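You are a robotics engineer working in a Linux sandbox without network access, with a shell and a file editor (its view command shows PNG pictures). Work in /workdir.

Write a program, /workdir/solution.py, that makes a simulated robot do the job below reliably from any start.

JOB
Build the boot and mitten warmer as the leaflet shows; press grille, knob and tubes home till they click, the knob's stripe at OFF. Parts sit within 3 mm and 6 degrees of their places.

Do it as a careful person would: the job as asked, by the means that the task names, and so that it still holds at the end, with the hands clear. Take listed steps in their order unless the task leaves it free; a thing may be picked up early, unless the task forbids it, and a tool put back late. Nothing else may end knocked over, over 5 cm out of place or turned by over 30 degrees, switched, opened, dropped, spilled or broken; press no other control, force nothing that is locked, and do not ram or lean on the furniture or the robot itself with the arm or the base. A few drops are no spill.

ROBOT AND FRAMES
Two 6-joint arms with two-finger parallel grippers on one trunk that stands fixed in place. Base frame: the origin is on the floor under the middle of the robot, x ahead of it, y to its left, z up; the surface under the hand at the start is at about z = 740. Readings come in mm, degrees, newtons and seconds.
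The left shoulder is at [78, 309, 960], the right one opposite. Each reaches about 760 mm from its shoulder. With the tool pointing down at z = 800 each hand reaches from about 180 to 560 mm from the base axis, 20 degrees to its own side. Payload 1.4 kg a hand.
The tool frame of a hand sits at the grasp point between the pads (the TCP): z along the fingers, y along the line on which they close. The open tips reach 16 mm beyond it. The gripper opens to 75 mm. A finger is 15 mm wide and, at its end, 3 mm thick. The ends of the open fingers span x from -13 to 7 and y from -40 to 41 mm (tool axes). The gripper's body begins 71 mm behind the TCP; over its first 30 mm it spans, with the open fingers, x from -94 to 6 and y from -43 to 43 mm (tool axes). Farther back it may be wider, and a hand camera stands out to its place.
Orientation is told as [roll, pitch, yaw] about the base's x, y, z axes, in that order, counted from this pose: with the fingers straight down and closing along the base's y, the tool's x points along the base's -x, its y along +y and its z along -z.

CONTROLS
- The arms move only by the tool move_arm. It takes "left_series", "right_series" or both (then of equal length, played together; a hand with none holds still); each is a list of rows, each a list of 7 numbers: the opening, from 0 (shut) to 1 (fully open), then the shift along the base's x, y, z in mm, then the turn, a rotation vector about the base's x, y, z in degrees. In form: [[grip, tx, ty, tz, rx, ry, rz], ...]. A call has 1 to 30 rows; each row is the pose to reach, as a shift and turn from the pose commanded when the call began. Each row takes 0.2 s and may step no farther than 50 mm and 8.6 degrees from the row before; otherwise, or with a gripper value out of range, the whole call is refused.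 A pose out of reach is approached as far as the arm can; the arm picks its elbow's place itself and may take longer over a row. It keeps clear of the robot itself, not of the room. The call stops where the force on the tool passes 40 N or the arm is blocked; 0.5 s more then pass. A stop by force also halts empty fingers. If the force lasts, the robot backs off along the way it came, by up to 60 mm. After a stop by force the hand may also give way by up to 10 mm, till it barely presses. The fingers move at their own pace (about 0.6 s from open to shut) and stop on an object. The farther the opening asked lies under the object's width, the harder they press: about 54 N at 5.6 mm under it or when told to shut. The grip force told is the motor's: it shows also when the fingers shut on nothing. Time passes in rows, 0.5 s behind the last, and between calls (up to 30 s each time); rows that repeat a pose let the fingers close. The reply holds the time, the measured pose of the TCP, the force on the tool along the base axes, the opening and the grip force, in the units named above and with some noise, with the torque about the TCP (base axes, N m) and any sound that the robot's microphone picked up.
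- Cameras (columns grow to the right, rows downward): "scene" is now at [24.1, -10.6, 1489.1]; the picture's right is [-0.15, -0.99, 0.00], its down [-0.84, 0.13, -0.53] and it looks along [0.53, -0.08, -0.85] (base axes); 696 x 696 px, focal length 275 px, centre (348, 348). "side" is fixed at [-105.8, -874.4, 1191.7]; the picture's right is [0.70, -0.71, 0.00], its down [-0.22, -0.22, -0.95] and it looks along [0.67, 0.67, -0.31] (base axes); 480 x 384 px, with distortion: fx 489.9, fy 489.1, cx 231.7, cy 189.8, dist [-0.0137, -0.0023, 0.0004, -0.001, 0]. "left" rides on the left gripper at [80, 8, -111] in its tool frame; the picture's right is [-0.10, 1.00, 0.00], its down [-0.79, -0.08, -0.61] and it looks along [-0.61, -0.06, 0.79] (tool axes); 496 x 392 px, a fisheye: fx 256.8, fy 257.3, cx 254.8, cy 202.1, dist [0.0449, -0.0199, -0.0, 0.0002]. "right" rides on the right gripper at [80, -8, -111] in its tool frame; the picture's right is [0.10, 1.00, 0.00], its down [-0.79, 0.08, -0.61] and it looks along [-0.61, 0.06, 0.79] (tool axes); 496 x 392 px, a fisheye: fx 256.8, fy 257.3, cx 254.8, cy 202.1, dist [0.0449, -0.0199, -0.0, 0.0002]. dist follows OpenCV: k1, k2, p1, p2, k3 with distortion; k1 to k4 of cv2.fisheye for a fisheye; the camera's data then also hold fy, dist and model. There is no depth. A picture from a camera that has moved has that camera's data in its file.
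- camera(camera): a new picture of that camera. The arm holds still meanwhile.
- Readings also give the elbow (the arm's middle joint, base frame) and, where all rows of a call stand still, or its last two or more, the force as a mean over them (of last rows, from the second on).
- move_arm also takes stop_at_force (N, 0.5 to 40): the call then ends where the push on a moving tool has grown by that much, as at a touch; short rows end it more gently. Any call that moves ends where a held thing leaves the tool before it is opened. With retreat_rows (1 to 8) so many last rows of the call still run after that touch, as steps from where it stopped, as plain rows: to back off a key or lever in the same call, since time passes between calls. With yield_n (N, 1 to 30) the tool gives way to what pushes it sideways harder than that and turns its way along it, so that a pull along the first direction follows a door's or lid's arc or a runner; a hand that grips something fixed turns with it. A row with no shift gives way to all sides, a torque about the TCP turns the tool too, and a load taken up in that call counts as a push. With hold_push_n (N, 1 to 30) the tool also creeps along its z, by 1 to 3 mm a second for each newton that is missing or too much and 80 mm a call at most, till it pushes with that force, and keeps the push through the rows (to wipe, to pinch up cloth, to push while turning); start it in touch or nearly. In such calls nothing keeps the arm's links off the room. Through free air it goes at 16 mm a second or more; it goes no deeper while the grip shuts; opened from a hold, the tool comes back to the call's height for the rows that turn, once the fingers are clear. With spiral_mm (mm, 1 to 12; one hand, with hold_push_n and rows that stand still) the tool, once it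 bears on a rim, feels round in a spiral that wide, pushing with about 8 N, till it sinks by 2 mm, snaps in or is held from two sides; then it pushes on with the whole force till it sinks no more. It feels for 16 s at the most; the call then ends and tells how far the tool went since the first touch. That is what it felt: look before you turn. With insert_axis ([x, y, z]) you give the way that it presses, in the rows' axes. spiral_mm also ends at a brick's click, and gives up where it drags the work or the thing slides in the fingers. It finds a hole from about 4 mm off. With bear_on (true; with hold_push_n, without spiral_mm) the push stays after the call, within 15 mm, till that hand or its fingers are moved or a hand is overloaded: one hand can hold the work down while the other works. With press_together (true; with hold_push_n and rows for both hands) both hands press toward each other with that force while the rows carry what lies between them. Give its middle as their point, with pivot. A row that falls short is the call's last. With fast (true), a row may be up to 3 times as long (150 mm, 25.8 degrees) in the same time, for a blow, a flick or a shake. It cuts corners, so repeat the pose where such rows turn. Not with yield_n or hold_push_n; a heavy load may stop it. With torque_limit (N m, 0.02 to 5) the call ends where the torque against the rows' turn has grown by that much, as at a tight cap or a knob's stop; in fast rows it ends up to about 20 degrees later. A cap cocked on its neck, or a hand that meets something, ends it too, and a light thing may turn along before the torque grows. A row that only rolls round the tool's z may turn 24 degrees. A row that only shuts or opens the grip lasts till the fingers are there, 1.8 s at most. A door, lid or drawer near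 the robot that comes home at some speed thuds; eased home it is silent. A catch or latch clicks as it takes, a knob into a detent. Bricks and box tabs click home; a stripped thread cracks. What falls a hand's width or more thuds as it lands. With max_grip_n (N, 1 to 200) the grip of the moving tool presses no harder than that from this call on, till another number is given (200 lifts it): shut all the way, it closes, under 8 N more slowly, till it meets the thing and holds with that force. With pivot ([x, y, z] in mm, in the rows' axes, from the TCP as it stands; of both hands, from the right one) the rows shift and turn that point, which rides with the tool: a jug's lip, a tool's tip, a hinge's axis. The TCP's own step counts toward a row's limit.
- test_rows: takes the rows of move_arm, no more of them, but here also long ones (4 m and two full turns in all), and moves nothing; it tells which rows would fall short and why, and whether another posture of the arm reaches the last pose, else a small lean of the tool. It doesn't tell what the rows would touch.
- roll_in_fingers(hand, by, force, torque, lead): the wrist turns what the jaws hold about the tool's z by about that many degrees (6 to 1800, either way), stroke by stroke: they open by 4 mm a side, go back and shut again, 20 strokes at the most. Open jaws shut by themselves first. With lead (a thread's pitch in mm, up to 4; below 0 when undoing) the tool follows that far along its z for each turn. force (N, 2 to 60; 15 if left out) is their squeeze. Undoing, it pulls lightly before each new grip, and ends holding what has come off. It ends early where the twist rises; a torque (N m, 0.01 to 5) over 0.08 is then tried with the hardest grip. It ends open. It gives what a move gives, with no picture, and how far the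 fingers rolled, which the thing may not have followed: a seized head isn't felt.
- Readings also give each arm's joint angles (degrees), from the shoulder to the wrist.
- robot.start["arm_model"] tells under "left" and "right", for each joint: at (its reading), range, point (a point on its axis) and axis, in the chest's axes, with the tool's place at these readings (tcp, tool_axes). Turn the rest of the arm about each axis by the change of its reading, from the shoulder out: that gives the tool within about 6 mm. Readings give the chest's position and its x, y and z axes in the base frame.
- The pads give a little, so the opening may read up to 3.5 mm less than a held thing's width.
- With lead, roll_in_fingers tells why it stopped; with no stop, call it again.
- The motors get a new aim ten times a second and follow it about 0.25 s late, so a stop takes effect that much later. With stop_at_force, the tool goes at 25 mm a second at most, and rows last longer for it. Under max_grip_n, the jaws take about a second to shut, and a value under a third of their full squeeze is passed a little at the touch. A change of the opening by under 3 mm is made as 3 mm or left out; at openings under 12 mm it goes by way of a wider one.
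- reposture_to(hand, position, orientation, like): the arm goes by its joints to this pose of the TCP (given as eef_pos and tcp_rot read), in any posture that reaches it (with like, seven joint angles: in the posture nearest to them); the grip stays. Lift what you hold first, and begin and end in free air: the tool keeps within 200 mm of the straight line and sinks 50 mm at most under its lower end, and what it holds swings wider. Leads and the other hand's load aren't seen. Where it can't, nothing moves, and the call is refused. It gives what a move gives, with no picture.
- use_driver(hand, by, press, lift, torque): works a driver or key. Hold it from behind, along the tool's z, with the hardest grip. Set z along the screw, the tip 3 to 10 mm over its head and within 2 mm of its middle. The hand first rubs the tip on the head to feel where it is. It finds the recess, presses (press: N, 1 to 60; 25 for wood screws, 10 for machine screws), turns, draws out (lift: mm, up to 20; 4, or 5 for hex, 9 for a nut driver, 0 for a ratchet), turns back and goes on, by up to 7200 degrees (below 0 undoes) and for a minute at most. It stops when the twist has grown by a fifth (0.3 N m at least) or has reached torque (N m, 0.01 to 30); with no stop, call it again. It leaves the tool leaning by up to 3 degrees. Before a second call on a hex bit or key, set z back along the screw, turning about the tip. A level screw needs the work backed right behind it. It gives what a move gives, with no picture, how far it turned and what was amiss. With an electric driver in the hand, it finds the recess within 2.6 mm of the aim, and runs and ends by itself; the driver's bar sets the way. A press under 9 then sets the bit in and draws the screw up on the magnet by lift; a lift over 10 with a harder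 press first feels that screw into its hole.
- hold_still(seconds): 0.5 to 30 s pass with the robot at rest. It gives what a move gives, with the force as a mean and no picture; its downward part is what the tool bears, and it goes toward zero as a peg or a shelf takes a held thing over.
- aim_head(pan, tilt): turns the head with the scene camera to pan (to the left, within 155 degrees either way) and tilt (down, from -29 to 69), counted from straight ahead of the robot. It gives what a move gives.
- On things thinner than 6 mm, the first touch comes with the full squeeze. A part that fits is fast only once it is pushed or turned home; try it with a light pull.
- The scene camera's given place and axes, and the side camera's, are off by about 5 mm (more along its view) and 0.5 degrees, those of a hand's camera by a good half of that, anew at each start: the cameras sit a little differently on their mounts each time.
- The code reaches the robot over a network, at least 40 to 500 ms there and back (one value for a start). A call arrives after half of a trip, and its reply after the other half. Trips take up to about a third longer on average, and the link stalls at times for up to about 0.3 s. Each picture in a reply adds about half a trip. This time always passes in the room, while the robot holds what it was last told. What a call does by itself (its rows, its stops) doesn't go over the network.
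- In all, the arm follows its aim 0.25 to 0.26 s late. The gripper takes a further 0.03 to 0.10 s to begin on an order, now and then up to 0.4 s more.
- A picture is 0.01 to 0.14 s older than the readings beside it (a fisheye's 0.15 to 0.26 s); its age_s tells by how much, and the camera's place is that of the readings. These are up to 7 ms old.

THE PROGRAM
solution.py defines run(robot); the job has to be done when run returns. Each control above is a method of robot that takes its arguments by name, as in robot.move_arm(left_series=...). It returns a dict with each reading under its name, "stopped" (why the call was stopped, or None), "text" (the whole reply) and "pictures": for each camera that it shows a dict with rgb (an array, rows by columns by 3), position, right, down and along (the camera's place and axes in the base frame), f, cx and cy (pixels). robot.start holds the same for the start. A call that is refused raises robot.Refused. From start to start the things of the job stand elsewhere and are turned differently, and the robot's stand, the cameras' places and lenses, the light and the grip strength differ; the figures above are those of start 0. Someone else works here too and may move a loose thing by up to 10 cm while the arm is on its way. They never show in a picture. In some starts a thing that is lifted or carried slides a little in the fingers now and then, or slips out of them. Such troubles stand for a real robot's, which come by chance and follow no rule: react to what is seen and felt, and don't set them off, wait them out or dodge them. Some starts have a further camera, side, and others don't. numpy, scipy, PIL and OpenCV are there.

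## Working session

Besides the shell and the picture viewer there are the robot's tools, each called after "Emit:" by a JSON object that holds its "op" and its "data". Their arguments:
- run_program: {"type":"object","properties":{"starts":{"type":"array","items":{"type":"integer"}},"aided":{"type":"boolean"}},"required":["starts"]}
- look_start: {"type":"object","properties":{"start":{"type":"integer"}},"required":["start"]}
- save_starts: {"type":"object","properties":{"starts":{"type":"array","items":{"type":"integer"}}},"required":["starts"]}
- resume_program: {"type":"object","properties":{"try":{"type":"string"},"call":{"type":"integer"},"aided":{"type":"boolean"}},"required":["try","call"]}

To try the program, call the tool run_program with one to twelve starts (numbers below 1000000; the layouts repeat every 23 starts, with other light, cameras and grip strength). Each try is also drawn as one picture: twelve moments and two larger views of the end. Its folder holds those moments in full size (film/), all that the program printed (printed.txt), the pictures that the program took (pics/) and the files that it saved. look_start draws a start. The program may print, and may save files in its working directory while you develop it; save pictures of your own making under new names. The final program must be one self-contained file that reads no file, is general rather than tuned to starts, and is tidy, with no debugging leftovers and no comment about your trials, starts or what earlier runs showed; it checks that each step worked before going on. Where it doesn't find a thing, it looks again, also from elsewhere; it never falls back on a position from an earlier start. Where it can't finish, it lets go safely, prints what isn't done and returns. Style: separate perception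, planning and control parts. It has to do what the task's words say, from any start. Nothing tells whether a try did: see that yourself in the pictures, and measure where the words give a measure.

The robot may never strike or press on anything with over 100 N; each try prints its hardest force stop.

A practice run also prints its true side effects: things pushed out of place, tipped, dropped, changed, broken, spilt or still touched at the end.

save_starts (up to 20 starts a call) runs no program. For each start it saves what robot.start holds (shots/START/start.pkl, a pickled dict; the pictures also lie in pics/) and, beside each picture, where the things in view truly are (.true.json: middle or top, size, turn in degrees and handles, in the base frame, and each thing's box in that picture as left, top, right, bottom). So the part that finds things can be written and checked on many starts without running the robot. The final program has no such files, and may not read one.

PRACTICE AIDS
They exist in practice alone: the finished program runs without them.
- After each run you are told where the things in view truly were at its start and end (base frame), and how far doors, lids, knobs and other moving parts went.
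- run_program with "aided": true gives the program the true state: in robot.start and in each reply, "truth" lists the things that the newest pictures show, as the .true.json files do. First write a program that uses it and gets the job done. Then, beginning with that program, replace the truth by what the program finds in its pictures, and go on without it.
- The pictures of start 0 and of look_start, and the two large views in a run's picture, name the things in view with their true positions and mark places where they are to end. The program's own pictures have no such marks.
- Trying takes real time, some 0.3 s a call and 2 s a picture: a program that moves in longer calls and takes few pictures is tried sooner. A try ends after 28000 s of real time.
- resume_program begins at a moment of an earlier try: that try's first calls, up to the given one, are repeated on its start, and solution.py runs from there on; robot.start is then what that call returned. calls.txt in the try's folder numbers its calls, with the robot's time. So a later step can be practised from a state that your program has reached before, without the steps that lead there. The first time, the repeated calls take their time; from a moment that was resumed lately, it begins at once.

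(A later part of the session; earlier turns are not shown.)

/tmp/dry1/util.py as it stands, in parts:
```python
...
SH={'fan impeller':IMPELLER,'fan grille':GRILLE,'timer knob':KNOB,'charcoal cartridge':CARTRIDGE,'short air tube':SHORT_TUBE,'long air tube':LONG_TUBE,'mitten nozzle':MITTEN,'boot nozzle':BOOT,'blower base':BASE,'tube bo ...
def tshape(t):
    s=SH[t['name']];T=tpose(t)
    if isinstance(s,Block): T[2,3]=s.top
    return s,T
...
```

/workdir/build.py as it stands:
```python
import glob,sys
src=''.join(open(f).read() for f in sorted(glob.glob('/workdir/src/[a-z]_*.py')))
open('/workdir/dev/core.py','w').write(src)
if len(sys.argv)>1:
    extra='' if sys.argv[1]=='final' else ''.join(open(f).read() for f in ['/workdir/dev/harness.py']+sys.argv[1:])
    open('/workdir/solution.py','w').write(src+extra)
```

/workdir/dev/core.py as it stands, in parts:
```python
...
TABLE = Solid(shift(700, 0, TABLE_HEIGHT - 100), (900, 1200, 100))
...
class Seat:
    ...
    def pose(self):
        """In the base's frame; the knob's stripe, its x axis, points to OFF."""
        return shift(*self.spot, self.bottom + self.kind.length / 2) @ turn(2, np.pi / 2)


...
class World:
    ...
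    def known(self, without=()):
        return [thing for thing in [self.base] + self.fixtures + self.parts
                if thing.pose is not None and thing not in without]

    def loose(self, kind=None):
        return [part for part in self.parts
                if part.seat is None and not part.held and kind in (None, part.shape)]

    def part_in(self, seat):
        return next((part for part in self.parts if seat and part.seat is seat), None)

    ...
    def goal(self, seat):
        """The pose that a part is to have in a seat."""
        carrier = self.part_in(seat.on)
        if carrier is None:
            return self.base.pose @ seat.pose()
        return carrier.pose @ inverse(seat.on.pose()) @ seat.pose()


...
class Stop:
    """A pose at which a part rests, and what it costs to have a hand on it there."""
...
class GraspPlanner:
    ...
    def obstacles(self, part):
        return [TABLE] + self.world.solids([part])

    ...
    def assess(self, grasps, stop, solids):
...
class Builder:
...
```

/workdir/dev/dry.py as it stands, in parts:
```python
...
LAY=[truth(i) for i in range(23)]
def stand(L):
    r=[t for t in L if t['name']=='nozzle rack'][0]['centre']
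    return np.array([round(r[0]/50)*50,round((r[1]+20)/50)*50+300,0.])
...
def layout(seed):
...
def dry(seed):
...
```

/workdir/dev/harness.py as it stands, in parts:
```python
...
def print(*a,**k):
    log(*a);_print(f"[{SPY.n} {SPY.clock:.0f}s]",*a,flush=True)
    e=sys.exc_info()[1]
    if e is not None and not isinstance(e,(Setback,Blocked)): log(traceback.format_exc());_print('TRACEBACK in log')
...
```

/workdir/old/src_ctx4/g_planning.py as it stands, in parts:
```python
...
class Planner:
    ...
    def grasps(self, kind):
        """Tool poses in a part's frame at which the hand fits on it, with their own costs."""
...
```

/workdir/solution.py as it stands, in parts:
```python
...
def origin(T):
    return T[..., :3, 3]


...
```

View /workdir/view/a.png

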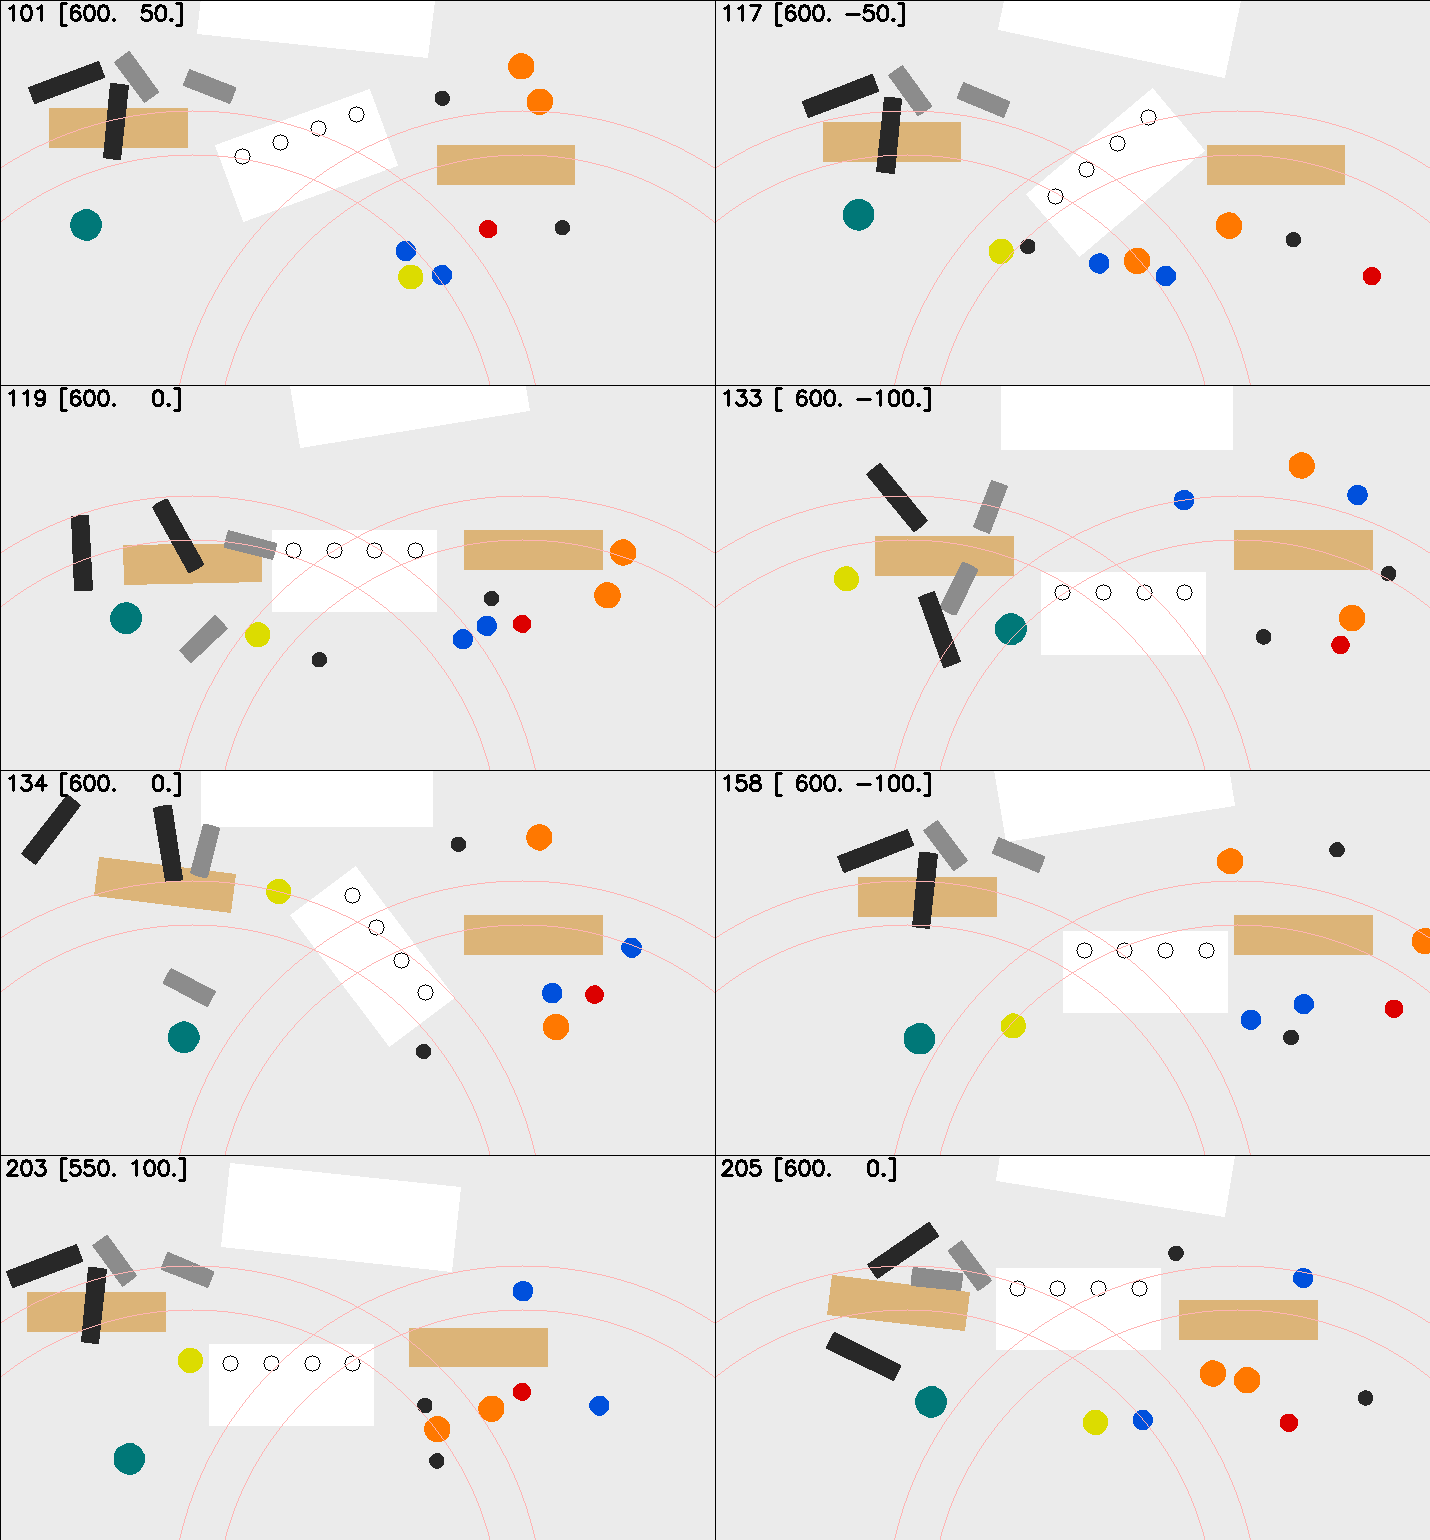

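```bash
cd /workdir/dev; cat > far.py <<'EOF'
from dry import *
def far(placed):
    out=[]
    for s,T in placed:
        if isinstance(s,Kind):
            d=min(np.hypot(*(origin(T)[:2]-[60,y])) for y in(-300,300))
            out.append((round(d),s.name[:5]))
    return sorted(out)[::-1][:4]
for i,L in enumerate(LAY):
    print(i,stand(L)[:2],far([tshape(t) for t in L if t['name'] in SH]))
for i in (101,110,117,118,119,133,134,158,203,205,206,208,216,217,221,248,249,260,268):
    st,p=layout(i);print('syn',i,st[:2],far(p))
EOF
python far.py; cd ..; python build.py final; wc -l solution.py
```

```text
0 [550. -50.] [(616, 'boot '), (596, 'boot '), (576, 'short'), (564, 'long ')]
1 [450.  50.] [(573, 'mitte'), (534, 'long '), (507, 'short'), (479, 'short')]
2 [500.  50.] [(611, 'boot '), (541, 'long '), (538, 'long '), (533, 'mitte')]
3 [450.  50.] [(624, 'long '), (571, 'short'), (545, 'boot '), (517, 'long ')]
4 [500.   0.] [(509, 'short'), (499, 'mitte'), (468, 'long '), (460, 'long ')]
5 [550.   0.] [(636, 'cartr'), (592, 'boot '), (541, 'long '), (536, 'long ')]
6 [ 500. -100.] [(570, 'boot '), (536, 'cartr'), (506, 'cartr'), (502, 'long ')]
7 [500. 100.] [(627, 'cartr'), (609, 'boot '), (576, 'impel'), (561, 'cartr')]
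8 [500. 100.] [(604, 'mitte'), (585, 'impel'), (580, 'long '), (577, 'long ')]
9 [600. -50.] [(737, 'boot '), (666, 'cartr'), (557, 'long '), (490, 'short')]
10 [500.   0.] [(603, 'cartr'), (500, 'short'), (442, 'long '), (384, 'boot ')]
11 [600.   0.] [(650, 'boot '), (645, 'long '), (525, 'long '), (490, 'short')]
12 [550. -50.] [(643, 'long '), (638, 'short'), (625, 'long '), (600, 'mitte')]
13 [ 450. -100.] [(552, 'short'), (537, 'short'), (535, 'mitte'), (531, 'boot ')]
14 [600.  50.] [(685, 'mitte'), (656, 'long '), (635, 'knob'), (588, 'boot ')]
15 [550.  50.] [(582, 'cartr'), (579, 'short'), (571, 'long '), (567, 'long ')]
16 [550. -50.] [(714, 'long '), (683, 'short'), (665, 'knob'), (521, 'mitte')]
17 [550. 100.] [(631, 'long '), (580, 'short'), (569, 'boot '), (440, 'short')]
18 [550.  50.] [(607, 'cartr'), (547, 'mitte'), (478, 'boot '), (456, 'short')]
19 [500. -50.] [(651, 'long '), (594, 'long '), (587, 'short'), (527, 'mitte')]
20 [550. 100.] [(682, 'boot '), (636, 'cartr'), (626, 'short'), (615, 'boot ')]
21 [550.  50.] [(652, 'long '), (576, 'mitte'), (574, 'short'), (547, 'knob')]
22 [450.  50.] [(521, 'long '), (505, 'long '), (496, 'short'), (493, 'cartr')]
syn 101 [600.  50.] [(727, 'long '), (719, 'boot '), (707, 'short'), (684, 'short')]
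syn 110 [600.  50.] [(691, 'cartr'), (651, 'mitte'), (633, 'mitte'), (632, 'long ')]
syn 117 [600. -50.] [(676, 'long '), (675, 'short'), (672, 'short'), (595, 'long ')]
syn 118 [600.  50.] [(713, 'cartr'), (678, 'boot '), (659, 'mitte'), (648, 'long ')]
syn 119 [600.   0.] [(571, 'long '), (567, 'long '), (566, 'boot '), (559, 'short')]
syn 133 [ 600. -100.] [(703, 'boot '), (676, 'mitte'), (638, 'mitte'), (637, 'short')]
syn 134 [600.   0.] [(776, 'long '), (718, 'boot '), (715, 'cartr'), (707, 'long ')]
syn 158 [ 600. -100.] [(718, 'cartr'), (715, 'short'), (706, 'short'), (695, 'long ')]
syn 203 [550. 100.] [(692, 'long '), (663, 'short'), (631, 'short'), (594, 'long ')]
syn 205 [600.   0.] [(671, 'cartr'), (666, 'long '), (648, 'short'), (627, 'mitte')]
syn 206 [600.  50.] [(770, 'long '), (685, 'long '), (666, 'short'), (651, 'boot ')]
syn 208 [600. 100.] [(816, 'long '), (721, 'long '), (697, 'short'), (679, 'boot ')]
syn 216 [600. -50.] [(661, 'boot '), (629, 'short'), (597, 'cartr'), (568, 'long ')]
syn 217 [600. 100.] [(795, 'long '), (744, 'short'), (692, 'long '), (666, 'cartr')]
syn 221 [550.   0.] [(656, 'boot '), (646, 'long '), (630, 'short'), (597, 'short')]
syn 248 [550. 100.] [(755, 'long '), (654, 'long '), (630, 'short'), (618, 'knob')]
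syn 249 [600. 100.] [(782, 'long '), (740, 'short'), (693, 'knob'), (685, 'long ')]
syn 260 [ 600. -100.] [(712, 'knob'), (629, 'short'), (590, 'long '), (583, 'short')]
syn 268 [ 600. -100.] [(739, 'cartr'), (713, 'long '), (669, 'short'), (641, 'knob')]
2903 solution.py
```

Emit:
{"op": "run_program", "data": {"starts": [201,202,203,204,205,206,207,208,209,210,211,212]}}

```text
start 201: the program ran to its end; ended at 850 s after 447 calls; force stops 0; side effects: none; picture: runs/036_start201/film.png
truly, at the start (base frame, mm): blower base middle [557.0, 111.0, 773.0], turned -101.0 degrees; fan impeller middle [394.0, 283.0, 753.0], turned -105.0 degrees; charcoal cartridge middle [382.0, 70.0, 760.0], turned -137.0 degrees; charcoal cartridge middle [415.0, 187.0, 760.0], turned 165.0 degrees; boot nozzle middle [417.0, -262.0, 774.0], turned -165.0 degrees; mitten nozzle middle [369.0, -28.0, 779.0], turned -158.0 degrees; mitten nozzle middle [393.0, -187.0, 779.0], turned -98.0 degrees; boot nozzle middle [627.0, -255.0, 774.0], turned -27.0 degrees; long air tube middle [656.0, 506.0, 756.0], turned -51.0 degrees; short air tube middle [490.0, 393.0, 763.0], turned -116.0 degrees; short air tube middle [639.0, 336.0, 756.0], turned 69.0 degrees; long air tube middle [416.0, 429.0, 756.0], turned 110.0 degrees; fan grille middle [379.0, 492.0, 750.0], turned 127.0 degrees; timer knob middle [471.0, -352.0, 749.0], turned -69.0 degrees; tube board middle [550.0, 420.0, 753.0], turned -90.0 degrees; nozzle rack middle [550.0, -220.0, 749.0], turned -90.0 degrees
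truly, at the end (base frame, mm): blower base middle [557.0, 111.0, 773.0], turned -101.0 degrees; fan impeller middle [541.0, 211.0, 788.0], turned 86.0 degrees; charcoal cartridge middle [517.0, 82.0, 795.0], turned -116.0 degrees; charcoal cartridge middle [527.0, 137.0, 795.0], turned 12.0 degrees; boot nozzle middle [574.0, -5.0, 927.0], turned -70.0 degrees; mitten nozzle middle [601.0, 140.0, 886.0], turned -107.0 degrees; mitten nozzle middle [587.0, 68.0, 886.0], turned -33.0 degrees; boot nozzle middle [615.0, 213.0, 927.0], turned 127.0 degrees; long air tube middle [615.0, 213.0, 843.0], turned -42.0 degrees; short air tube middle [601.0, 140.0, 820.0], turned -6.0 degrees; short air tube middle [587.0, 68.0, 820.0], turned 118.0 degrees; long air tube middle [574.0, -5.0, 843.0], turned -11.0 degrees; fan grille middle [541.0, 211.0, 799.0], turned -71.0 degrees; timer knob middle [504.0, 14.0, 805.0], turned -101.0 degrees; tube board middle [550.0, 420.0, 753.0], turned -90.0 degrees
The warmer is built.

start 202: the program ran to its end; ended at 1011 s after 443 calls; force stops 0; side effects: none; picture: runs/036_start202/film.png
truly, at the start (base frame, mm): blower base middle [486.0, 93.0, 773.0], turned 179.0 degrees; fan impeller middle [365.0, 224.0, 753.0], turned 74.0 degrees; charcoal cartridge middle [614.0, -51.0, 760.0], turned 95.0 degrees; charcoal cartridge middle [380.0, -150.0, 760.0], turned -108.0 degrees; boot nozzle middle [443.0, -244.0, 774.0], turned 133.0 degrees; mitten nozzle middle [590.0, -431.0, 779.0], turned 84.0 degrees; mitten nozzle middle [450.0, -383.0, 779.0], turned -165.0 degrees; boot nozzle middle [490.0, -91.0, 774.0], turned -29.0 degrees; long air tube middle [412.0, 521.0, 756.0], turned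 84.0 degrees; short air tube middle [496.0, 307.0, 756.0], turned 175.0 degrees; short air tube middle [510.0, 223.0, 756.0], turned -126.0 degrees; long air tube middle [468.0, 449.0, 763.0], turned -79.0 degrees; fan grille middle [331.0, 450.0, 750.0], turned -62.0 degrees; timer knob middle [396.0, -345.0, 749.0], turned 179.0 degrees; nozzle rack middle [550.0, -270.0, 749.0], turned -90.0 degrees; tube board middle [550.0, 370.0, 753.0], turned -90.0 degrees
truly, at the end (base frame, mm): blower base middle [486.0, 93.0, 773.0], turned 179.0 degrees; fan impeller middle [582.0, 125.0, 788.0], turned -10.0 degrees; charcoal cartridge middle [507.0, 127.0, 795.0], turned 64.0 degrees; charcoal cartridge middle [451.0, 128.0, 795.0], turned -133.0 degrees; boot nozzle middle [375.0, 57.0, 927.0], turned 129.0 degrees; mitten nozzle middle [522.0, 55.0, 886.0], turned -180.0 degrees; mitten nozzle middle [449.0, 56.0, 886.0], turned -144.0 degrees; boot nozzle middle [596.0, 53.0, 927.0], turned -69.0 degrees; long air tube middle [374.0, 57.0, 843.0], turned -9.0 degrees; short air tube middle [522.0, 54.0, 820.0], turned 51.0 degrees; short air tube middle [448.0, 56.0, 820.0], turned 125.0 degrees; long air tube middle [596.0, 53.0, 843.0], turned 7.0 degrees; fan grille middle [582.0, 125.0, 799.0], turned -161.0 degrees; timer knob middle [382.0, 129.0, 805.0], turned 178.0 degrees
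The warmer is built.

start 203: the program ran to its end; ended at 944 s after 423 calls; force stops 0; side effects: none; picture: runs/036_start203/film.png
truly, at the start (base frame, mm): blower base middle [456.0, -41.0, 773.0], turned -89.0 degrees; fan impeller middle [471.0, 181.0, 753.0], turned -6.0 degrees; charcoal cartridge middle [327.0, -325.0, 760.0], turned -111.0 degrees; charcoal cartridge middle [346.0, -212.0, 760.0], turned -110.0 degrees; boot nozzle middle [393.0, -296.0, 774.0], turned -91.0 degrees; mitten nozzle middle [294.0, -46.0, 779.0], turned -115.0 degrees; mitten nozzle middle [574.0, -182.0, 779.0], turned 71.0 degrees; boot nozzle middle [336.0, -577.0, 774.0], turned -171.0 degrees; long air tube middle [680.0, 497.0, 756.0], turned 52.0 degrees; short air tube middle [393.0, 246.0, 756.0], turned 152.0 degrees; short air tube middle [641.0, 217.0, 762.0], turned -105.0 degrees; long air tube middle [654.0, 284.0, 763.0], turned -81.0 degrees; fan grille middle [416.0, 391.0, 750.0], turned -87.0 degrees; timer knob middle [413.0, -361.0, 749.0], turned 106.0 degrees
truly, at the end (base frame, mm): blower base middle [456.0, -41.0, 773.0], turned -89.0 degrees; charcoal cartridge middle [422.0, -78.0, 795.0], turned 123.0 degrees; charcoal cartridge middle [422.0, -22.0, 795.0], turned 3.0 degrees; boot nozzle middle [495.0, -151.0, 927.0], turned -22.0 degrees; mitten nozzle middle [495.0, -78.0, 886.0], turned 177.0 degrees; mitten nozzle middle [494.0, -3.0, 886.0], turned 82.0 degrees; boot nozzle middle [492.0, 71.0, 927.0], turned -58.0 degrees; long air tube middle [492.0, 71.0, 843.0], turned 59.0 degrees; short air tube middle [494.0, -77.0, 820.0], turned 105.0 degrees; short air tube middle [493.0, -3.0, 820.0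], turned -3.0 degrees; long air tube middle [495.0, -151.0, 843.0], turned -175.0 degrees; fan grille middle [420.0, 54.0, 799.0], turned 63.0 degrees; timer knob middle [423.0, -146.0, 805.0], turned -90.0 degrees; nozzle rack middle [500.0, -370.0, 749.0], turned -90.0 degrees
The warmer is built.

start 204: the program ran to its end; ended at 916 s after 436 calls; force stops 0; side effects: none; picture: runs/036_start204/film.png
truly, at the start (base frame, mm): blower base middle [510.0, 100.0, 773.0], turned -90.0 degrees; fan impeller middle [638.0, 264.0, 753.0], turned -79.0 degrees; charcoal cartridge middle [362.0, 144.0, 760.0], turned -23.0 degrees; charcoal cartridge middle [631.0, 20.0, 760.0], turned -127.0 degrees; boot nozzle middle [736.0, -209.0, 774.0], turned -6.0 degrees; mitten nozzle middle [386.0, -355.0, 779.0], turned 118.0 degrees; mitten nozzle middle [418.0, -103.0, 779.0], turned 168.0 degrees; boot nozzle middle [675.0, -277.0, 774.0], turned 175.0 degrees; long air tube middle [445.0, 497.0, 763.0], turned -80.0 degrees; short air tube middle [491.0, 413.0, 763.0], turned -77.0 degrees; short air tube middle [680.0, 384.0, 756.0], turned 141.0 degrees; long air tube middle [629.0, 465.0, 756.0], turned -13.0 degrees; fan grille middle [384.0, 372.0, 750.0], turned 103.0 degrees; timer knob middle [396.0, -276.0, 749.0], turned 8.0 degrees; nozzle rack middle [550.0, -220.0, 749.0], turned -90.0 degrees; tube board middle [541.0, 465.0, 753.0], turned -74.0 degrees
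truly, at the end (base frame, mm): blower base middle [482.0, 173.0, 773.0], turned -90.0 degrees; fan impeller middle [447.0, 267.0, 788.0], turned -48.0 degrees; charcoal cartridge middle [447.0, 192.0, 795.0], turned -16.0 degrees; charcoal cartridge middle [447.0, 136.0, 795.0], turned -149.0 degrees; boot nozzle middle [519.0, 283.0, 927.0], turned -104.0 degrees; mitten nozzle middle [519.0, 135.0, 886.0], turned 90.0 degrees; mitten nozzle middle [520.0, 210.0, 886.0], turned 154.0 degrees; boot nozzle middle [520.0, 62.0, 927.0], turned -118.0 degrees; long air tube middle [520.0, 284.0, 843.0], turned 8.0 degrees; short air tube middle [520.0, 136.0, 820.0], turned 135.0 degrees; short air tube middle [520.0, 210.0, 820.0], turned -162.0 degrees; long air tube middle [520.0, 62.0, 843.0], turned 171.0 degrees; fan grille middle [448.0, 268.0, 799.0], turned -107.0 degrees; timer knob middle [448.0, 68.0, 805.0], turned -88.0 degrees; tube board middle [541.0, 465.0, 753.0], turned -74.0 degrees
Setback: something is in the fingers' way.
The warmer is built.

start 205: the program ran to its end; ended at 860 s after 454 calls; force stops 0; side effects: none; picture: runs/036_start205/film.png
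truly, at the start (base frame, mm): blower base middle [468.0, 27.0, 773.0], turned -89.0 degrees; fan impeller middle [366.0, 244.0, 753.0], turned 126.0 degrees; charcoal cartridge middle [408.0, -286.0, 760.0], turned 120.0 degrees; charcoal cartridge middle [368.0, -209.0, 760.0], turned 153.0 degrees; boot nozzle middle [510.0, -431.0, 774.0], turned 22.0 degrees; mitten nozzle middle [458.0, -214.0, 779.0], turned 103.0 degrees; mitten nozzle middle [632.0, -355.0, 779.0], turned 157.0 degrees; boot nozzle middle [411.0, -456.0, 774.0], turned -68.0 degrees; long air tube middle [386.0, 456.0, 756.0], turned -180.0 degrees; short air tube middle [498.0, 267.0, 762.0], turned 48.0 degrees; short air tube middle [627.0, 210.0, 762.0], turned -132.0 degrees; long air tube middle [709.0, 362.0, 756.0], turned -17.0 degrees; fan grille middle [366.0, 358.0, 750.0], turned 93.0 degrees; timer knob middle [578.0, -476.0, 749.0], turned 158.0 degrees; tube board middle [569.0, 341.0, 753.0], turned -93.0 degrees; nozzle rack middle [550.0, -270.0, 749.0], turned -90.0 degrees
truly, at the end (base frame, mm): blower base middle [468.0, 27.0, 773.0], turned -89.0 degrees; fan impeller middle [433.0, 122.0, 788.0], turned -53.0 degrees; charcoal cartridge middle [433.0, 47.0, 795.0], turned 145.0 degrees; charcoal cartridge middle [434.0, -9.0, 795.0], turned -26.0 degrees; boot nozzle middle [504.0, 139.0, 927.0], turned 105.0 degrees; mitten nozzle middle [506.0, -10.0, 886.0], turned 164.0 degrees; mitten nozzle middle [506.0, 65.0, 886.0], turned -112.0 degrees; boot nozzle middle [508.0, -84.0, 927.0], turned 23.0 degrees; long air tube middle [504.0, 139.0, 843.0], turned 8.0 degrees; short air tube middle [506.0, -9.0, 820.0], turned 102.0 degrees; short air tube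 middle [505.0, 65.0, 820.0], turned 2.0 degrees; long air tube middle [508.0, -83.0, 843.0], turned 95.0 degrees; fan grille middle [432.0, 122.0, 799.0], turned -10.0 degrees; timer knob middle [435.0, -78.0, 805.0], turned -89.0 degrees
The warmer is built.

start 206: the program ran to its end; ended at 895 s after 452 calls; force stops 0; side effects: none; picture: runs/036_start206/film.png
truly, at the start (base frame, mm): blower base middle [442.0, 68.0, 773.0], turned -20.0 degrees; fan impeller middle [297.0, 317.0, 753.0], turned 179.0 degrees; charcoal cartridge middle [267.0, -143.0, 760.0], turned 87.0 degrees; charcoal cartridge middle [544.0, -392.0, 760.0], turned -95.0 degrees; boot nozzle middle [537.0, -286.0, 774.0], turned -174.0 degrees; mitten nozzle middle [332.0, -326.0, 779.0], turned 100.0 degrees; mitten nozzle middle [362.0, -480.0, 779.0], turned -151.0 degrees; boot nozzle middle [306.0, -226.0, 774.0], turned 24.0 degrees; long air tube middle [526.0, 495.0, 756.0], turned 58.0 degrees; short air tube middle [344.0, 274.0, 756.0], turned 18.0 degrees; short air tube middle [555.0, 277.0, 763.0], turned -132.0 degrees; long air tube middle [564.0, 433.0, 763.0], turned -114.0 degrees; fan grille middle [286.0, 441.0, 750.0], turned -28.0 degrees; timer knob middle [475.0, -88.0, 749.0], turned -88.0 degrees; nozzle rack middle [450.0, -270.0, 749.0], turned -90.0 degrees; tube board middle [496.0, 336.0, 753.0], turned -88.0 degrees
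truly, at the end (base frame, mm): blower base middle [442.0, 68.0, 773.0], turned -20.0 degrees; fan impeller middle [342.0, 70.0, 788.0], turned 62.0 degrees; charcoal cartridge middle [411.0, 43.0, 795.0], turned -68.0 degrees; charcoal cartridge middle [464.0, 24.0, 795.0], turned 177.0 degrees; boot nozzle middle [560.0, 65.0, 927.0], turned -173.0 degrees; mitten nozzle middle [421.0, 117.0, 886.0], turned 117.0 degrees; mitten nozzle middle [490.0, 90.0, 886.0], turned -74.0 degrees; boot nozzle middle [351.0, 142.0, 927.0], turned 18.0 degrees; long air tube middle [352.0, 143.0, 843.0], turned -5.0 degrees; short air tube middle [421.0, 117.0, 820.0], turned -2.0 degrees; short air tube middle [490.0, 91.0, 820.0], turned 147.0 degrees; long air tube middle [559.0, 65.0, 843.0], turned -49.0 degrees; fan grille middle [341.0, 70.0, 799.0], turned -101.0 degrees; timer knob middle [529.0, 0.0, 805.0], turned -20.0 degrees; nozzle rack middle [450.0, -270.0, 749.0], turned -90.0 degrees; tube board middle [496.0, 336.0, 753.0], turned -88.0 degrees
The warmer is built.

start 207: the program ran to its end; ended at 920 s after 470 calls; force stops 0; side effects: none; picture: runs/036_start207/film.png
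truly, at the start (base frame, mm): blower base middle [537.0, -80.0, 773.0], turned -90.0 degrees; fan impeller middle [357.0, -56.0, 753.0], turned -165.0 degrees; charcoal cartridge middle [405.0, -191.0, 760.0], turned -70.0 degrees; charcoal cartridge middle [385.0, -381.0, 760.0], turned -78.0 degrees; boot nozzle middle [626.0, -543.0, 774.0], turned 49.0 degrees; mitten nozzle middle [348.0, -170.0, 779.0], turned 169.0 degrees; mitten nozzle middle [363.0, -309.0, 779.0], turned -132.0 degrees; boot nozzle middle [656.0, -292.0, 774.0], turned 177.0 degrees; long air tube middle [454.0, 302.0, 756.0], turned 141.0 degrees; short air tube middle [499.0, 181.0, 756.0], turned 0.0 degrees; short air tube middle [616.0, 149.0, 762.0], turned -134.0 degrees; long air tube middle [624.0, 281.0, 763.0], turned -64.0 degrees; fan grille middle [373.0, 263.0, 750.0], turned 155.0 degrees; timer knob middle [422.0, -127.0, 749.0], turned 101.0 degrees; nozzle rack middle [550.0, -370.0, 749.0], turned -90.0 degrees; tube board middle [552.0, 275.0, 753.0], turned -89.0 degrees
truly, at the end (base frame, mm): blower base middle [602.0, -57.0, 773.0], turned -88.0 degrees; fan impeller middle [565.0, 37.0, 788.0], turned -96.0 degrees; charcoal cartridge middle [568.0, -38.0, 795.0], turned -106.0 degrees; charcoal cartridge middle [569.0, -94.0, 795.0], turned -40.0 degrees; boot nozzle middle [637.0, 55.0, 927.0], turned 117.0 degrees; mitten nozzle middle [639.0, -19.0, 886.0], turned -164.0 degrees; mitten nozzle middle [641.0, -93.0, 886.0], turned -147.0 degrees; boot nozzle middle [644.0, -167.0, 927.0], turned 163.0 degrees; long air tube middle [637.0, 55.0, 843.0], turned 25.0 degrees; short air tube middle [639.0, -19.0, 820.0], turned -7.0 degrees; short air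 tube middle [641.0, -93.0, 820.0], turned 153.0 degrees; long air tube middle [643.0, -167.0, 843.0], turned 110.0 degrees; fan grille middle [565.0, 37.0, 799.0], turned 134.0 degrees; timer knob middle [571.0, -163.0, 805.0], turned -88.0 degrees
The warmer is built.

start 208: the program ran to its end; ended at 956 s after 480 calls; force stops 1, the hardest at 40 N; side effects: none; picture: runs/036_start208/film.png
truly, at the start (base frame, mm): blower base middle [430.0, 30.0, 773.0], turned -93.0 degrees; fan impeller middle [344.0, 259.0, 753.0], turned -88.0 degrees; charcoal cartridge middle [283.0, 68.0, 760.0], turned 166.0 degrees; charcoal cartridge middle [373.0, -385.0, 760.0], turned 162.0 degrees; boot nozzle middle [262.0, -109.0, 774.0], turned 38.0 degrees; mitten nozzle middle [333.0, -251.0, 779.0], turned -37.0 degrees; mitten nozzle middle [627.0, -382.0, 779.0], turned 115.0 degrees; boot nozzle middle [259.0, -15.0, 774.0], turned 123.0 degrees; long air tube middle [398.0, 431.0, 756.0], turned -26.0 degrees; short air tube middle [539.0, 298.0, 756.0], turned 174.0 degrees; short air tube middle [563.0, 238.0, 756.0], turned 127.0 degrees; long air tube middle [591.0, 359.0, 756.0], turned 35.0 degrees; fan grille middle [328.0, 378.0, 750.0], turned 100.0 degrees; timer knob middle [276.0, -346.0, 749.0], turned -165.0 degrees; nozzle rack middle [450.0, -270.0, 749.0], turned -90.0 degrees; tube board middle [495.0, 368.0, 753.0], turned -97.0 degrees
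truly, at the end (base frame, mm): blower base middle [431.0, 30.0, 773.0], turned -93.0 degrees; fan impeller middle [401.0, 126.0, 788.0], turned -96.0 degrees; charcoal cartridge middle [397.0, 51.0, 795.0], turned -32.0 degrees; charcoal cartridge middle [394.0, -5.0, 795.0], turned 32.0 degrees; boot nozzle middle [463.0, -83.0, 927.0], turned 28.0 degrees; mitten nozzle middle [467.0, -8.0, 886.0], turned 100.0 degrees; mitten nozzle middle [470.0, 65.0, 886.0], turned 134.0 degrees; boot nozzle middle [474.0, 139.0, 927.0], turned -119.0 degrees; long air tube middle [463.0, -83.0, 843.0], turned -79.0 degrees; short air tube middle [470.0, 65.0, 820.0], turned -47.0 degrees; short air tube middle [467.0, -9.0, 820.0], turned 49.0 degrees; long air tube middle [474.0, 139.0, 843.0], turned -24.0 degrees; fan grille middle [401.0, 126.0, 799.0], turned 142.0 degrees; timer knob middle [392.0, -73.0, 805.0], turned -93.0 degrees; tube board middle [495.0, 368.0, 753.0], turned -97.0 degrees; nozzle rack middle [450.0, -270.0, 749.0], turned -90.0 degrees
Setback: stopped in row 10 (left hand): the force on the tool passed its limit at 40 N (the readings are from after the stop); the commanded pose is now the measured one.
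The warmer is built.

start 209: the program ran to its end; ended at 794 s after 430 calls; force stops 0; side effects: none; picture: runs/036_start209/film.png
truly, at the start (base frame, mm): blower base middle [504.0, -13.0, 773.0], turned 168.0 degrees; fan impeller middle [439.0, 157.0, 753.0], turned -172.0 degrees; charcoal cartridge middle [359.0, -155.0, 760.0], turned -6.0 degrees; charcoal cartridge middle [281.0, -91.0, 760.0], turned -115.0 degrees; boot nozzle middle [671.0, -284.0, 774.0], turned 39.0 degrees; mitten nozzle middle [366.0, -315.0, 779.0], turned -125.0 degrees; mitten nozzle middle [588.0, -373.0, 779.0], turned -121.0 degrees; boot nozzle middle [350.0, -244.0, 774.0], turned -83.0 degrees; long air tube middle [581.0, 445.0, 765.0], turned -124.0 degrees; short air tube middle [473.0, 407.0, 768.0], turned 100.0 degrees; short air tube middle [401.0, 256.0, 756.0], turned -167.0 degrees; long air tube middle [592.0, 381.0, 762.0], turned -102.0 degrees; fan grille middle [357.0, 253.0, 750.0], turned 88.0 degrees; timer knob middle [415.0, -246.0, 749.0], turned 47.0 degrees; nozzle rack middle [500.0, -270.0, 749.0], turned -90.0 degrees; tube board middle [502.0, 412.0, 753.0], turned -116.0 degrees
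truly, at the end (base frame, mm): blower base middle [504.0, -13.0, 773.0], turned 168.0 degrees; fan impeller middle [604.0, 0.0, 788.0], turned 152.0 degrees; charcoal cartridge middle [530.0, 16.0, 795.0], turned 5.0 degrees; charcoal cartridge middle [475.0, 28.0, 795.0], turned -37.0 degrees; boot nozzle middle [605.0, -74.0, 927.0], turned 32.0 degrees; mitten nozzle middle [459.0, -42.0, 886.0], turned -93.0 degrees; mitten nozzle middle [532.0, -58.0, 886.0], turned -50.0 degrees; boot nozzle middle [387.0, -27.0, 927.0], turned -14.0 degrees; long air tube middle [387.0, -27.0, 843.0], turned -18.0 degrees; short air tube middle [532.0, -58.0, 820.0], turned -147.0 degrees; short air tube middle [459.0, -43.0, 820.0], turned -130.0 degrees; long air tube middle [604.0, -74.0, 843.0], turned 168.0 degrees; fan grille middle [604.0, 0.0, 799.0], turned -6.0 degrees; timer knob middle [408.0, 42.0, 805.0], turned 168.0 degrees; tube board middle [502.0, 412.0, 753.0], turned -116.0 degrees
The warmer is built.

start 210: the program ran to its end; ended at 995 s after 471 calls; force stops 0; side effects: none; picture: runs/036_start210/film.png
truly, at the start (base frame, mm): blower base middle [480.0, 46.0, 773.0], turned -134.0 degrees; fan impeller middle [302.0, 459.0, 753.0], turned 24.0 degrees; charcoal cartridge middle [275.0, -119.0, 760.0], turned -154.0 degrees; charcoal cartridge middle [345.0, -268.0, 760.0], turned -127.0 degrees; boot nozzle middle [602.0, -358.0, 774.0], turned 168.0 degrees; mitten nozzle middle [281.0, -200.0, 779.0], turned 159.0 degrees; mitten nozzle middle [411.0, -451.0, 779.0], turned -42.0 degrees; boot nozzle middle [278.0, -21.0, 774.0], turned -23.0 degrees; long air tube middle [582.0, 641.0, 756.0], turned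 65.0 degrees; short air tube middle [626.0, 377.0, 756.0], turned -51.0 degrees; short air tube middle [471.0, 298.0, 756.0], turned 74.0 degrees; long air tube middle [554.0, 451.0, 768.0], turned 92.0 degrees; fan grille middle [300.0, 275.0, 750.0], turned -98.0 degrees; timer knob middle [322.0, -344.0, 749.0], turned 116.0 degrees; nozzle rack middle [450.0, -270.0, 749.0], turned -90.0 degrees; tube board middle [540.0, 381.0, 753.0], turned -75.0 degrees
truly, at the end (base frame, mm): blower base middle [480.0, 46.0, 773.0], turned -134.0 degrees; fan impeller middle [521.0, 139.0, 788.0], turned -15.0 degrees; charcoal cartridge middle [469.0, 84.0, 795.0], turned -128.0 degrees; charcoal cartridge middle [430.0, 43.0, 795.0], turned 114.0 degrees; boot nozzle middle [431.0, -60.0, 927.0], turned 161.0 degrees; mitten nozzle middle [482.0, -7.0, 886.0], turned 42.0 degrees; mitten nozzle middle [532.0, 47.0, 886.0], turned 48.0 degrees; boot nozzle middle [584.0, 100.0, 927.0], turned 62.0 degrees; long air tube middle [431.0, -60.0, 843.0], turned -37.0 degrees; short air tube middle [482.0, -7.0, 820.0], turned 129.0 degrees; short air tube middle [533.0, 47.0, 820.0], turned -172.0 degrees; long air tube middle [584.0, 100.0, 843.0], turned 0.0 degrees; fan grille middle [521.0, 138.0, 799.0], turned 61.0 degrees; timer knob middle [383.0, -6.0, 805.0], turned -134.0 degrees; nozzle rack middle [450.0, -270.0, 749.0], turned -90.0 degrees; tube board middle [538.0, 381.0, 753.0], turned -75.0 degrees
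Setback: the cartridge is not as expected.
The warmer is built.

start 211: the program ran to its end; ended at 889 s after 458 calls; force stops 0; side effects: none; picture: runs/036_start211/film.png
truly, at the start (base frame, mm): blower base middle [462.0, 6.0, 773.0], turned -180.0 degrees; fan impeller middle [487.0, 168.0, 753.0], turned 16.0 degrees; charcoal cartridge middle [390.0, -241.0, 760.0], turned 68.0 degrees; charcoal cartridge middle [376.0, -386.0, 760.0], turned 98.0 degrees; boot nozzle middle [506.0, -213.0, 780.0], turned 27.0 degrees; mitten nozzle middle [276.0, -208.0, 779.0], turned -160.0 degrees; mitten nozzle middle [531.0, -135.0, 779.0], turned 103.0 degrees; boot nozzle middle [334.0, -137.0, 774.0], turned 4.0 degrees; long air tube middle [480.0, 506.0, 756.0], turned -19.0 degrees; short air tube middle [569.0, 303.0, 762.0], turned 25.0 degrees; short air tube middle [420.0, 318.0, 756.0], turned 135.0 degrees; long air tube middle [506.0, 412.0, 768.0], turned 96.0 degrees; fan grille middle [329.0, 333.0, 750.0], turned 178.0 degrees; timer knob middle [378.0, -438.0, 749.0], turned 88.0 degrees; nozzle rack middle [503.0, -312.0, 749.0], turned -92.0 degrees; tube board middle [519.0, 352.0, 753.0], turned -108.0 degrees
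truly, at the end (base frame, mm): blower base middle [462.0, 6.0, 773.0], turned -180.0 degrees; fan impeller middle [557.0, 41.0, 788.0], turned 38.0 degrees; charcoal cartridge middle [482.0, 40.0, 795.0], turned 128.0 degrees; charcoal cartridge middle [427.0, 40.0, 795.0], turned 173.0 degrees; boot nozzle middle [574.0, -31.0, 927.0], turned -9.0 degrees; mitten nozzle middle [425.0, -31.0, 886.0], turned 88.0 degrees; mitten nozzle middle [500.0, -31.0, 886.0], turned 128.0 degrees; boot nozzle middle [352.0, -31.0, 927.0], turned 147.0 degrees; long air tube middle [352.0, -32.0, 843.0], turned -13.0 degrees; short air tube middle [426.0, -32.0, 820.0], turned 22.0 degrees; short air tube middle [500.0, -31.0, 820.0], turned -15.0 degrees; long air tube middle [574.0, -31.0, 843.0], turned 22.0 degrees; fan grille middle [557.0, 41.0, 799.0], turned 104.0 degrees; timer knob middle [357.0, 40.0, 805.0], turned 180.0 degrees; nozzle rack middle [502.0, -312.0, 749.0], turned -92.0 degrees; tube board middle [519.0, 352.0, 753.0], turned -108.0 degrees
The warmer is built.

start 212: the program ran to its end; ended at 873 s after 420 calls; force stops 0; side effects: none; picture: runs/036_start212/film.png
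truly, at the start (base frame, mm): blower base middle [541.0, -23.0, 773.0], turned -89.0 degrees; fan impeller middle [369.0, 67.0, 753.0], turned 130.0 degrees; charcoal cartridge middle [687.0, -409.0, 760.0], turned 20.0 degrees; charcoal cartridge middle [427.0, -431.0, 760.0], turned 15.0 degrees; boot nozzle middle [652.0, -321.0, 774.0], turned -61.0 degrees; mitten nozzle middle [408.0, -146.0, 779.0], turned 52.0 degrees; mitten nozzle middle [425.0, -537.0, 779.0], turned -114.0 degrees; boot nozzle middle [419.0, -369.0, 774.0], turned 106.0 degrees; long air tube middle [563.0, 499.0, 756.0], turned -87.0 degrees; short air tube middle [407.0, 278.0, 756.0], turned -136.0 degrees; short air tube middle [578.0, 192.0, 768.0], turned -15.0 degrees; long air tube middle [595.0, 324.0, 765.0], turned 119.0 degrees; fan grille middle [408.0, 346.0, 750.0], turned -17.0 degrees; timer knob middle [511.0, -512.0, 749.0], turned -10.0 degrees; nozzle rack middle [550.0, -320.0, 749.0], turned -90.0 degrees; tube board middle [544.0, 297.0, 753.0], turned -89.0 degrees
truly, at the end (base frame, mm): blower base middle [541.0, -23.0, 773.0], turned -89.0 degrees; fan impeller middle [505.0, 71.0, 788.0], turned -12.0 degrees; charcoal cartridge middle [506.0, -4.0, 795.0], turned 103.0 degrees; charcoal cartridge middle [507.0, -60.0, 795.0], turned -119.0 degrees; boot nozzle middle [576.0, 88.0, 927.0], turned -37.0 degrees; mitten nozzle middle [578.0, 14.0, 886.0], turned 106.0 degrees; mitten nozzle middle [579.0, -60.0, 886.0], turned -22.0 degrees; boot nozzle middle [581.0, -134.0, 927.0], turned 157.0 degrees; long air tube middle [577.0, 89.0, 843.0], turned 9.0 degrees; short air tube middle [578.0, 15.0, 820.0], turned -142.0 degrees; short air tube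 middle [580.0, -59.0, 820.0], turned -160.0 degrees; long air tube middle [581.0, -133.0, 843.0], turned 172.0 degrees; fan grille middle [505.0, 71.0, 799.0], turned -39.0 degrees; timer knob middle [509.0, -129.0, 805.0], turned -87.0 degrees
The warmer is built.
```

```bash
cd /workdir; cp -r src dev/src_036; cp solution.py dev/solution_036.py; grep -n "force on the tool passed\|stopped" runs/036_start208/calls.txt | head; ls runs/036_start208; head -30 runs/036_start208/calls.txt
```

```text
calls.txt
film
film.png
pics
printed.txt
solution.py
1 2.4 s move_arm
2 5.5 s move_arm
3 5.7 s camera
4 20.0 s move_arm
5 21.1 s hold_still
6 21.3 s camera
7 24.7 s move_arm
8 25.9 s hold_still
9 26.0 s camera
10 29.3 s move_arm
11 30.4 s hold_still
12 30.5 s camera
13 33.9 s move_arm
14 35.0 s hold_still
15 35.1 s camera
16 40.8 s move_arm
17 42.0 s hold_still
18 42.1 s camera
19 44.2 s move_arm
20 45.3 s hold_still
21 45.5 s camera
22 47.6 s move_arm
23 49.4 s move_arm
24 50.6 s hold_still
25 50.7 s camera
26 54.0 s move_arm
27 55.1 s move_arm
28 56.9 s move_arm
29 58.0 s hold_still
30 58.2 s camera
```

```bash
cd /workdir/dev; cat > dwhy.py <<'EOF'
"""why can a part not be reached in a dry run: python dwhy.py seeds"""
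import dry
from dry import *
Builder.PATIENCE=4
for seed in map(int,sys.argv[1:]):
    dry(seed);import dry as D;b=D.B;w=b.world;pl=b.grasp_planner
    print('  ',' '.join(D.LINE))
    seats=[s for st in b.steps for s in st if not w.part_in(s)]
    if not seats: continue
    seats=[s for s in seats if s.kind is seats[0].kind]
    for p in w.loose(seats[0].kind):
        if p.pose is None: print('   lost');continue
        g=pl.grasps(p.shape,True);so=pl.obstacles(p)
        f=pl.assess(g,Stop(p.pose),so);f0=pl.assess(g,Stop(p.pose),[TABLE]);f00=pl.assess(g,Stop(p.pose),None)
        print('   part',origin(p.pose).round(),'axis',p.pose[:3,2].round(2),'finite',np.isfinite(f.costs).sum(1),'table only',np.isfinite(f0.costs).sum(1),np.isfinite(f00.costs).sum(1))
        for s in seats:
            e=pl.assess(g,Stop(w.goal(s),s),so);e0=pl.assess(g,Stop(w.goal(s),s),[TABLE])
            print('     seat',origin(e.pose).round(),np.isfinite(e.costs).sum(1),np.isfinite(e0.costs).sum(1),e.costs.min(1))
    pickle.dump([(SH_N:=[k for k,v in SH.items() if v is t.shape],t.pose) for t in w.known()],open(f'/tmp/w{seed}.pkl','wb'))
EOF
sed -i 's/^    dry(seed);import dry as D/    import dry as D;D.dry(seed)/' dwhy.py
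(python dwhy.py 117 119 133 203 > /tmp/w1.txt 2>&1 &  python dwhy.py 205 216 221 260 101 > /tmp/w2.txt 2>&1; wait); cat /tmp/w1.txt /tmp/w2.txt
```

```text
117 FAIL long tube base [586. -79.] -50 moves 12 cpu 47 shoL15, shoL*30, ['the long tube cannot be reached x4']
   impL4 griL7 knoR5 carR4 carR4 shoL15, shoL5 shoL*30, shoL6 mitR4 mitR5 lonL5
   part [725. 422. 756.] axis [ 0.36 -0.93 -0.  ] finite [24  0] table only [34  0] [22  0]
     seat [ 687. -139.  842.] [ 0 25] [ 0 25] [ inf 2.57]
119 FAIL long tube base [561.   5.] -90 moves 11 cpu 22 shoL*20, ['the long tube cannot be reached x4']
   impL3 griL5 knoR4 carL4 carR4 shoL7 shoL*20, shoL5 mitR4 mitR4 lonL4
   part [626. 327. 765.] axis [ 0.87  0.48 -0.14] finite [116   0] table only [199   0] [199   0]
     seat [ 599. -106.  842.] [20 76] [20 81] [3.74 1.61]
133 FAIL long tube base [485. -93.] -90 moves 11 cpu 21  ['the long tube cannot be reached x5']
   impL3 griL5 knoR5 carR3 carR4 shoL5 shoL13, shoL5 mitR4 mitR5 lonL10
   part [696. 319. 756.] axis [ 0.78  0.63 -0.  ] finite [96  0] table only [130   0] [129   0]
     seat [ 523. -204.  842.] [ 15 129] [ 19 129] [5.43 1.08]
203 FAIL long tube base [482. 119.] -90 moves 12 cpu 29 shoL*20, ['the long tube cannot be reached x4']
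   impL3 griL5 knoR4 carL4 carR5 shoL5 shoL*20, shoL4 mitR4 mitR5 lonL12, lonL4
   part [697. 569. 756.] axis [ 0.36 -0.93 -0.  ] finite [0 0] table only [0 0] [0 0]
     seat [520.   8. 842.] [90 96] [100  96] [1.44 1.48]
205 FAIL short tube base [620. -10.] -90 moves 8 cpu 15 shoL*35, lonL*23, ['the short tube cannot be reached x3']
   impL4 griL7 knoR5 carR4 carR6 shoL*35, shoL5 lonL*23,
   part [674. 247. 756.] axis [0.1  0.99 0.  ] finite [0 0] table only [159   0] [159   0]
     seat [658. -47. 820.] [16 22] [16 22] [3.39 2.09]
216 FAIL long tube base [642. -92.] 127 moves 14 cpu 47 shoL15, ['the long tube cannot be reached x4']
   impR6 griR9 knoR12, knoR5 carR4 carR5 shoL12, shoR5 shoL15, shoR5 mitR3 mitR4 lonL12, lonR4
   part [625. 364. 768.] axis [0.99 0.1  0.  ] finite [139   0] table only [141   0] [141   0]
     seat [ 679. -203.  842.] [ 0 30] [ 0 30] [ inf 2.41]
221 FAIL short tube base [563. -36.] -90 moves 8 cpu 33 shoL*29, lonL16, ['the short tube cannot be reached x3']
   impL3 griL6 knoR4 carR3 carR4 shoL*29, shoL5 lonL16,
   part [654. 240. 756.] axis [-0.1  -0.99 -0.  ] finite [0 0] table only [210   0] [211   0]
     seat [601. -73. 820.] [20 46] [20 64] [2.41 1.62]
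260 FAIL knob base [ 553. -140.] 177 moves 2 cpu 2  ['the knob cannot be reached x4']
   impR4 griR8
   part [ 761. -424.  750.] axis [0. 0. 1.] finite [0 0] table only [0 1] [0 1]
     seat [ 450. -102.  806.] [ 463 1541] [ 475 1592] [2.38 1.86]
101 FAIL long tube base [618.  93.] -70 moves 12 cpu 36 shoL*32, ['the long tube cannot be reached x4']
   impL4 griL5 knoR5 carR4 carR5 shoL14 shoL*32, shoL5 mitL4 mitL4 lonL12, lonL5
   part [750. 529. 756.] axis [ 0.36 -0.93 -0.  ] finite [0 0] table only [0 0] [0 0]
     seat [691.   1. 842.] [12 15] [15 15] [6.64 3.27]
```

```bash
cd /workdir; grep -n -B8 -A6 "reposture" runs/036_start208/calls.txt; ls runs/036_start208/pics | wc -l;  ls runs/036_start208/pics | head -20
```

```text
249-249 505.1 s camera
250-250 511.8 s move_arm
251-251 513.6 s move_arm
252-252 514.8 s hold_still
253-253 514.9 s camera
254-254 517.5 s move_arm
255-255 520.4 s move_arm
256-256 523.0 s move_arm
257:257 523.8 s reposture_to
258-258 525.2 s move_arm
259-259 526.4 s hold_still
260-260 526.5 s camera
261-261 531.8 s move_arm
262-262 532.9 s hold_still
263-263 533.0 s camera
208
000_left.json
000_left.png
000_right.json
000_right.png
000_scene.json
000_scene.png
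000_side.json
000_side.png
004_scene.json
004_scene.png
008_left.json
008_left.png
012_left.json
012_left.png
015_left.json
015_left.png
019_left.json
019_left.png
023_left.json
023_left.png
```

```bash
cd /workdir; ls runs/036_start208/pics | grep png | awk -F_ '$1>=235 && $1<=300'; python - <<'EOF'
import cv2,glob,numpy as np
fs=[f for f in sorted(glob.glob('/workdir/runs/036_start208/pics/*.png')) if 243<=int(f.split('/')[-1][:3])<=275]
ims=[]
for f in fs[:6]:
    im=cv2.imread(f);im=cv2.resize(im,(496,392));cv2.putText(im,f.split('/')[-1],(5,20),0,.6,(0,0,255),2);ims.append(im)
while len(ims)%3: ims.append(ims[0]*0)
cv2.imwrite('/workdir/view/a.png',np.vstack([np.hstack(ims[i:i+3]) for i in range(0,len(ims),3)]))
EOF
```

```text
235_right.png
239_right.png
248_right.png
253_left.png
256_left.png
261_left.png
268_left.png
271_left.png
281_left.png
285_left.png
291_left.png
295_left.png
```

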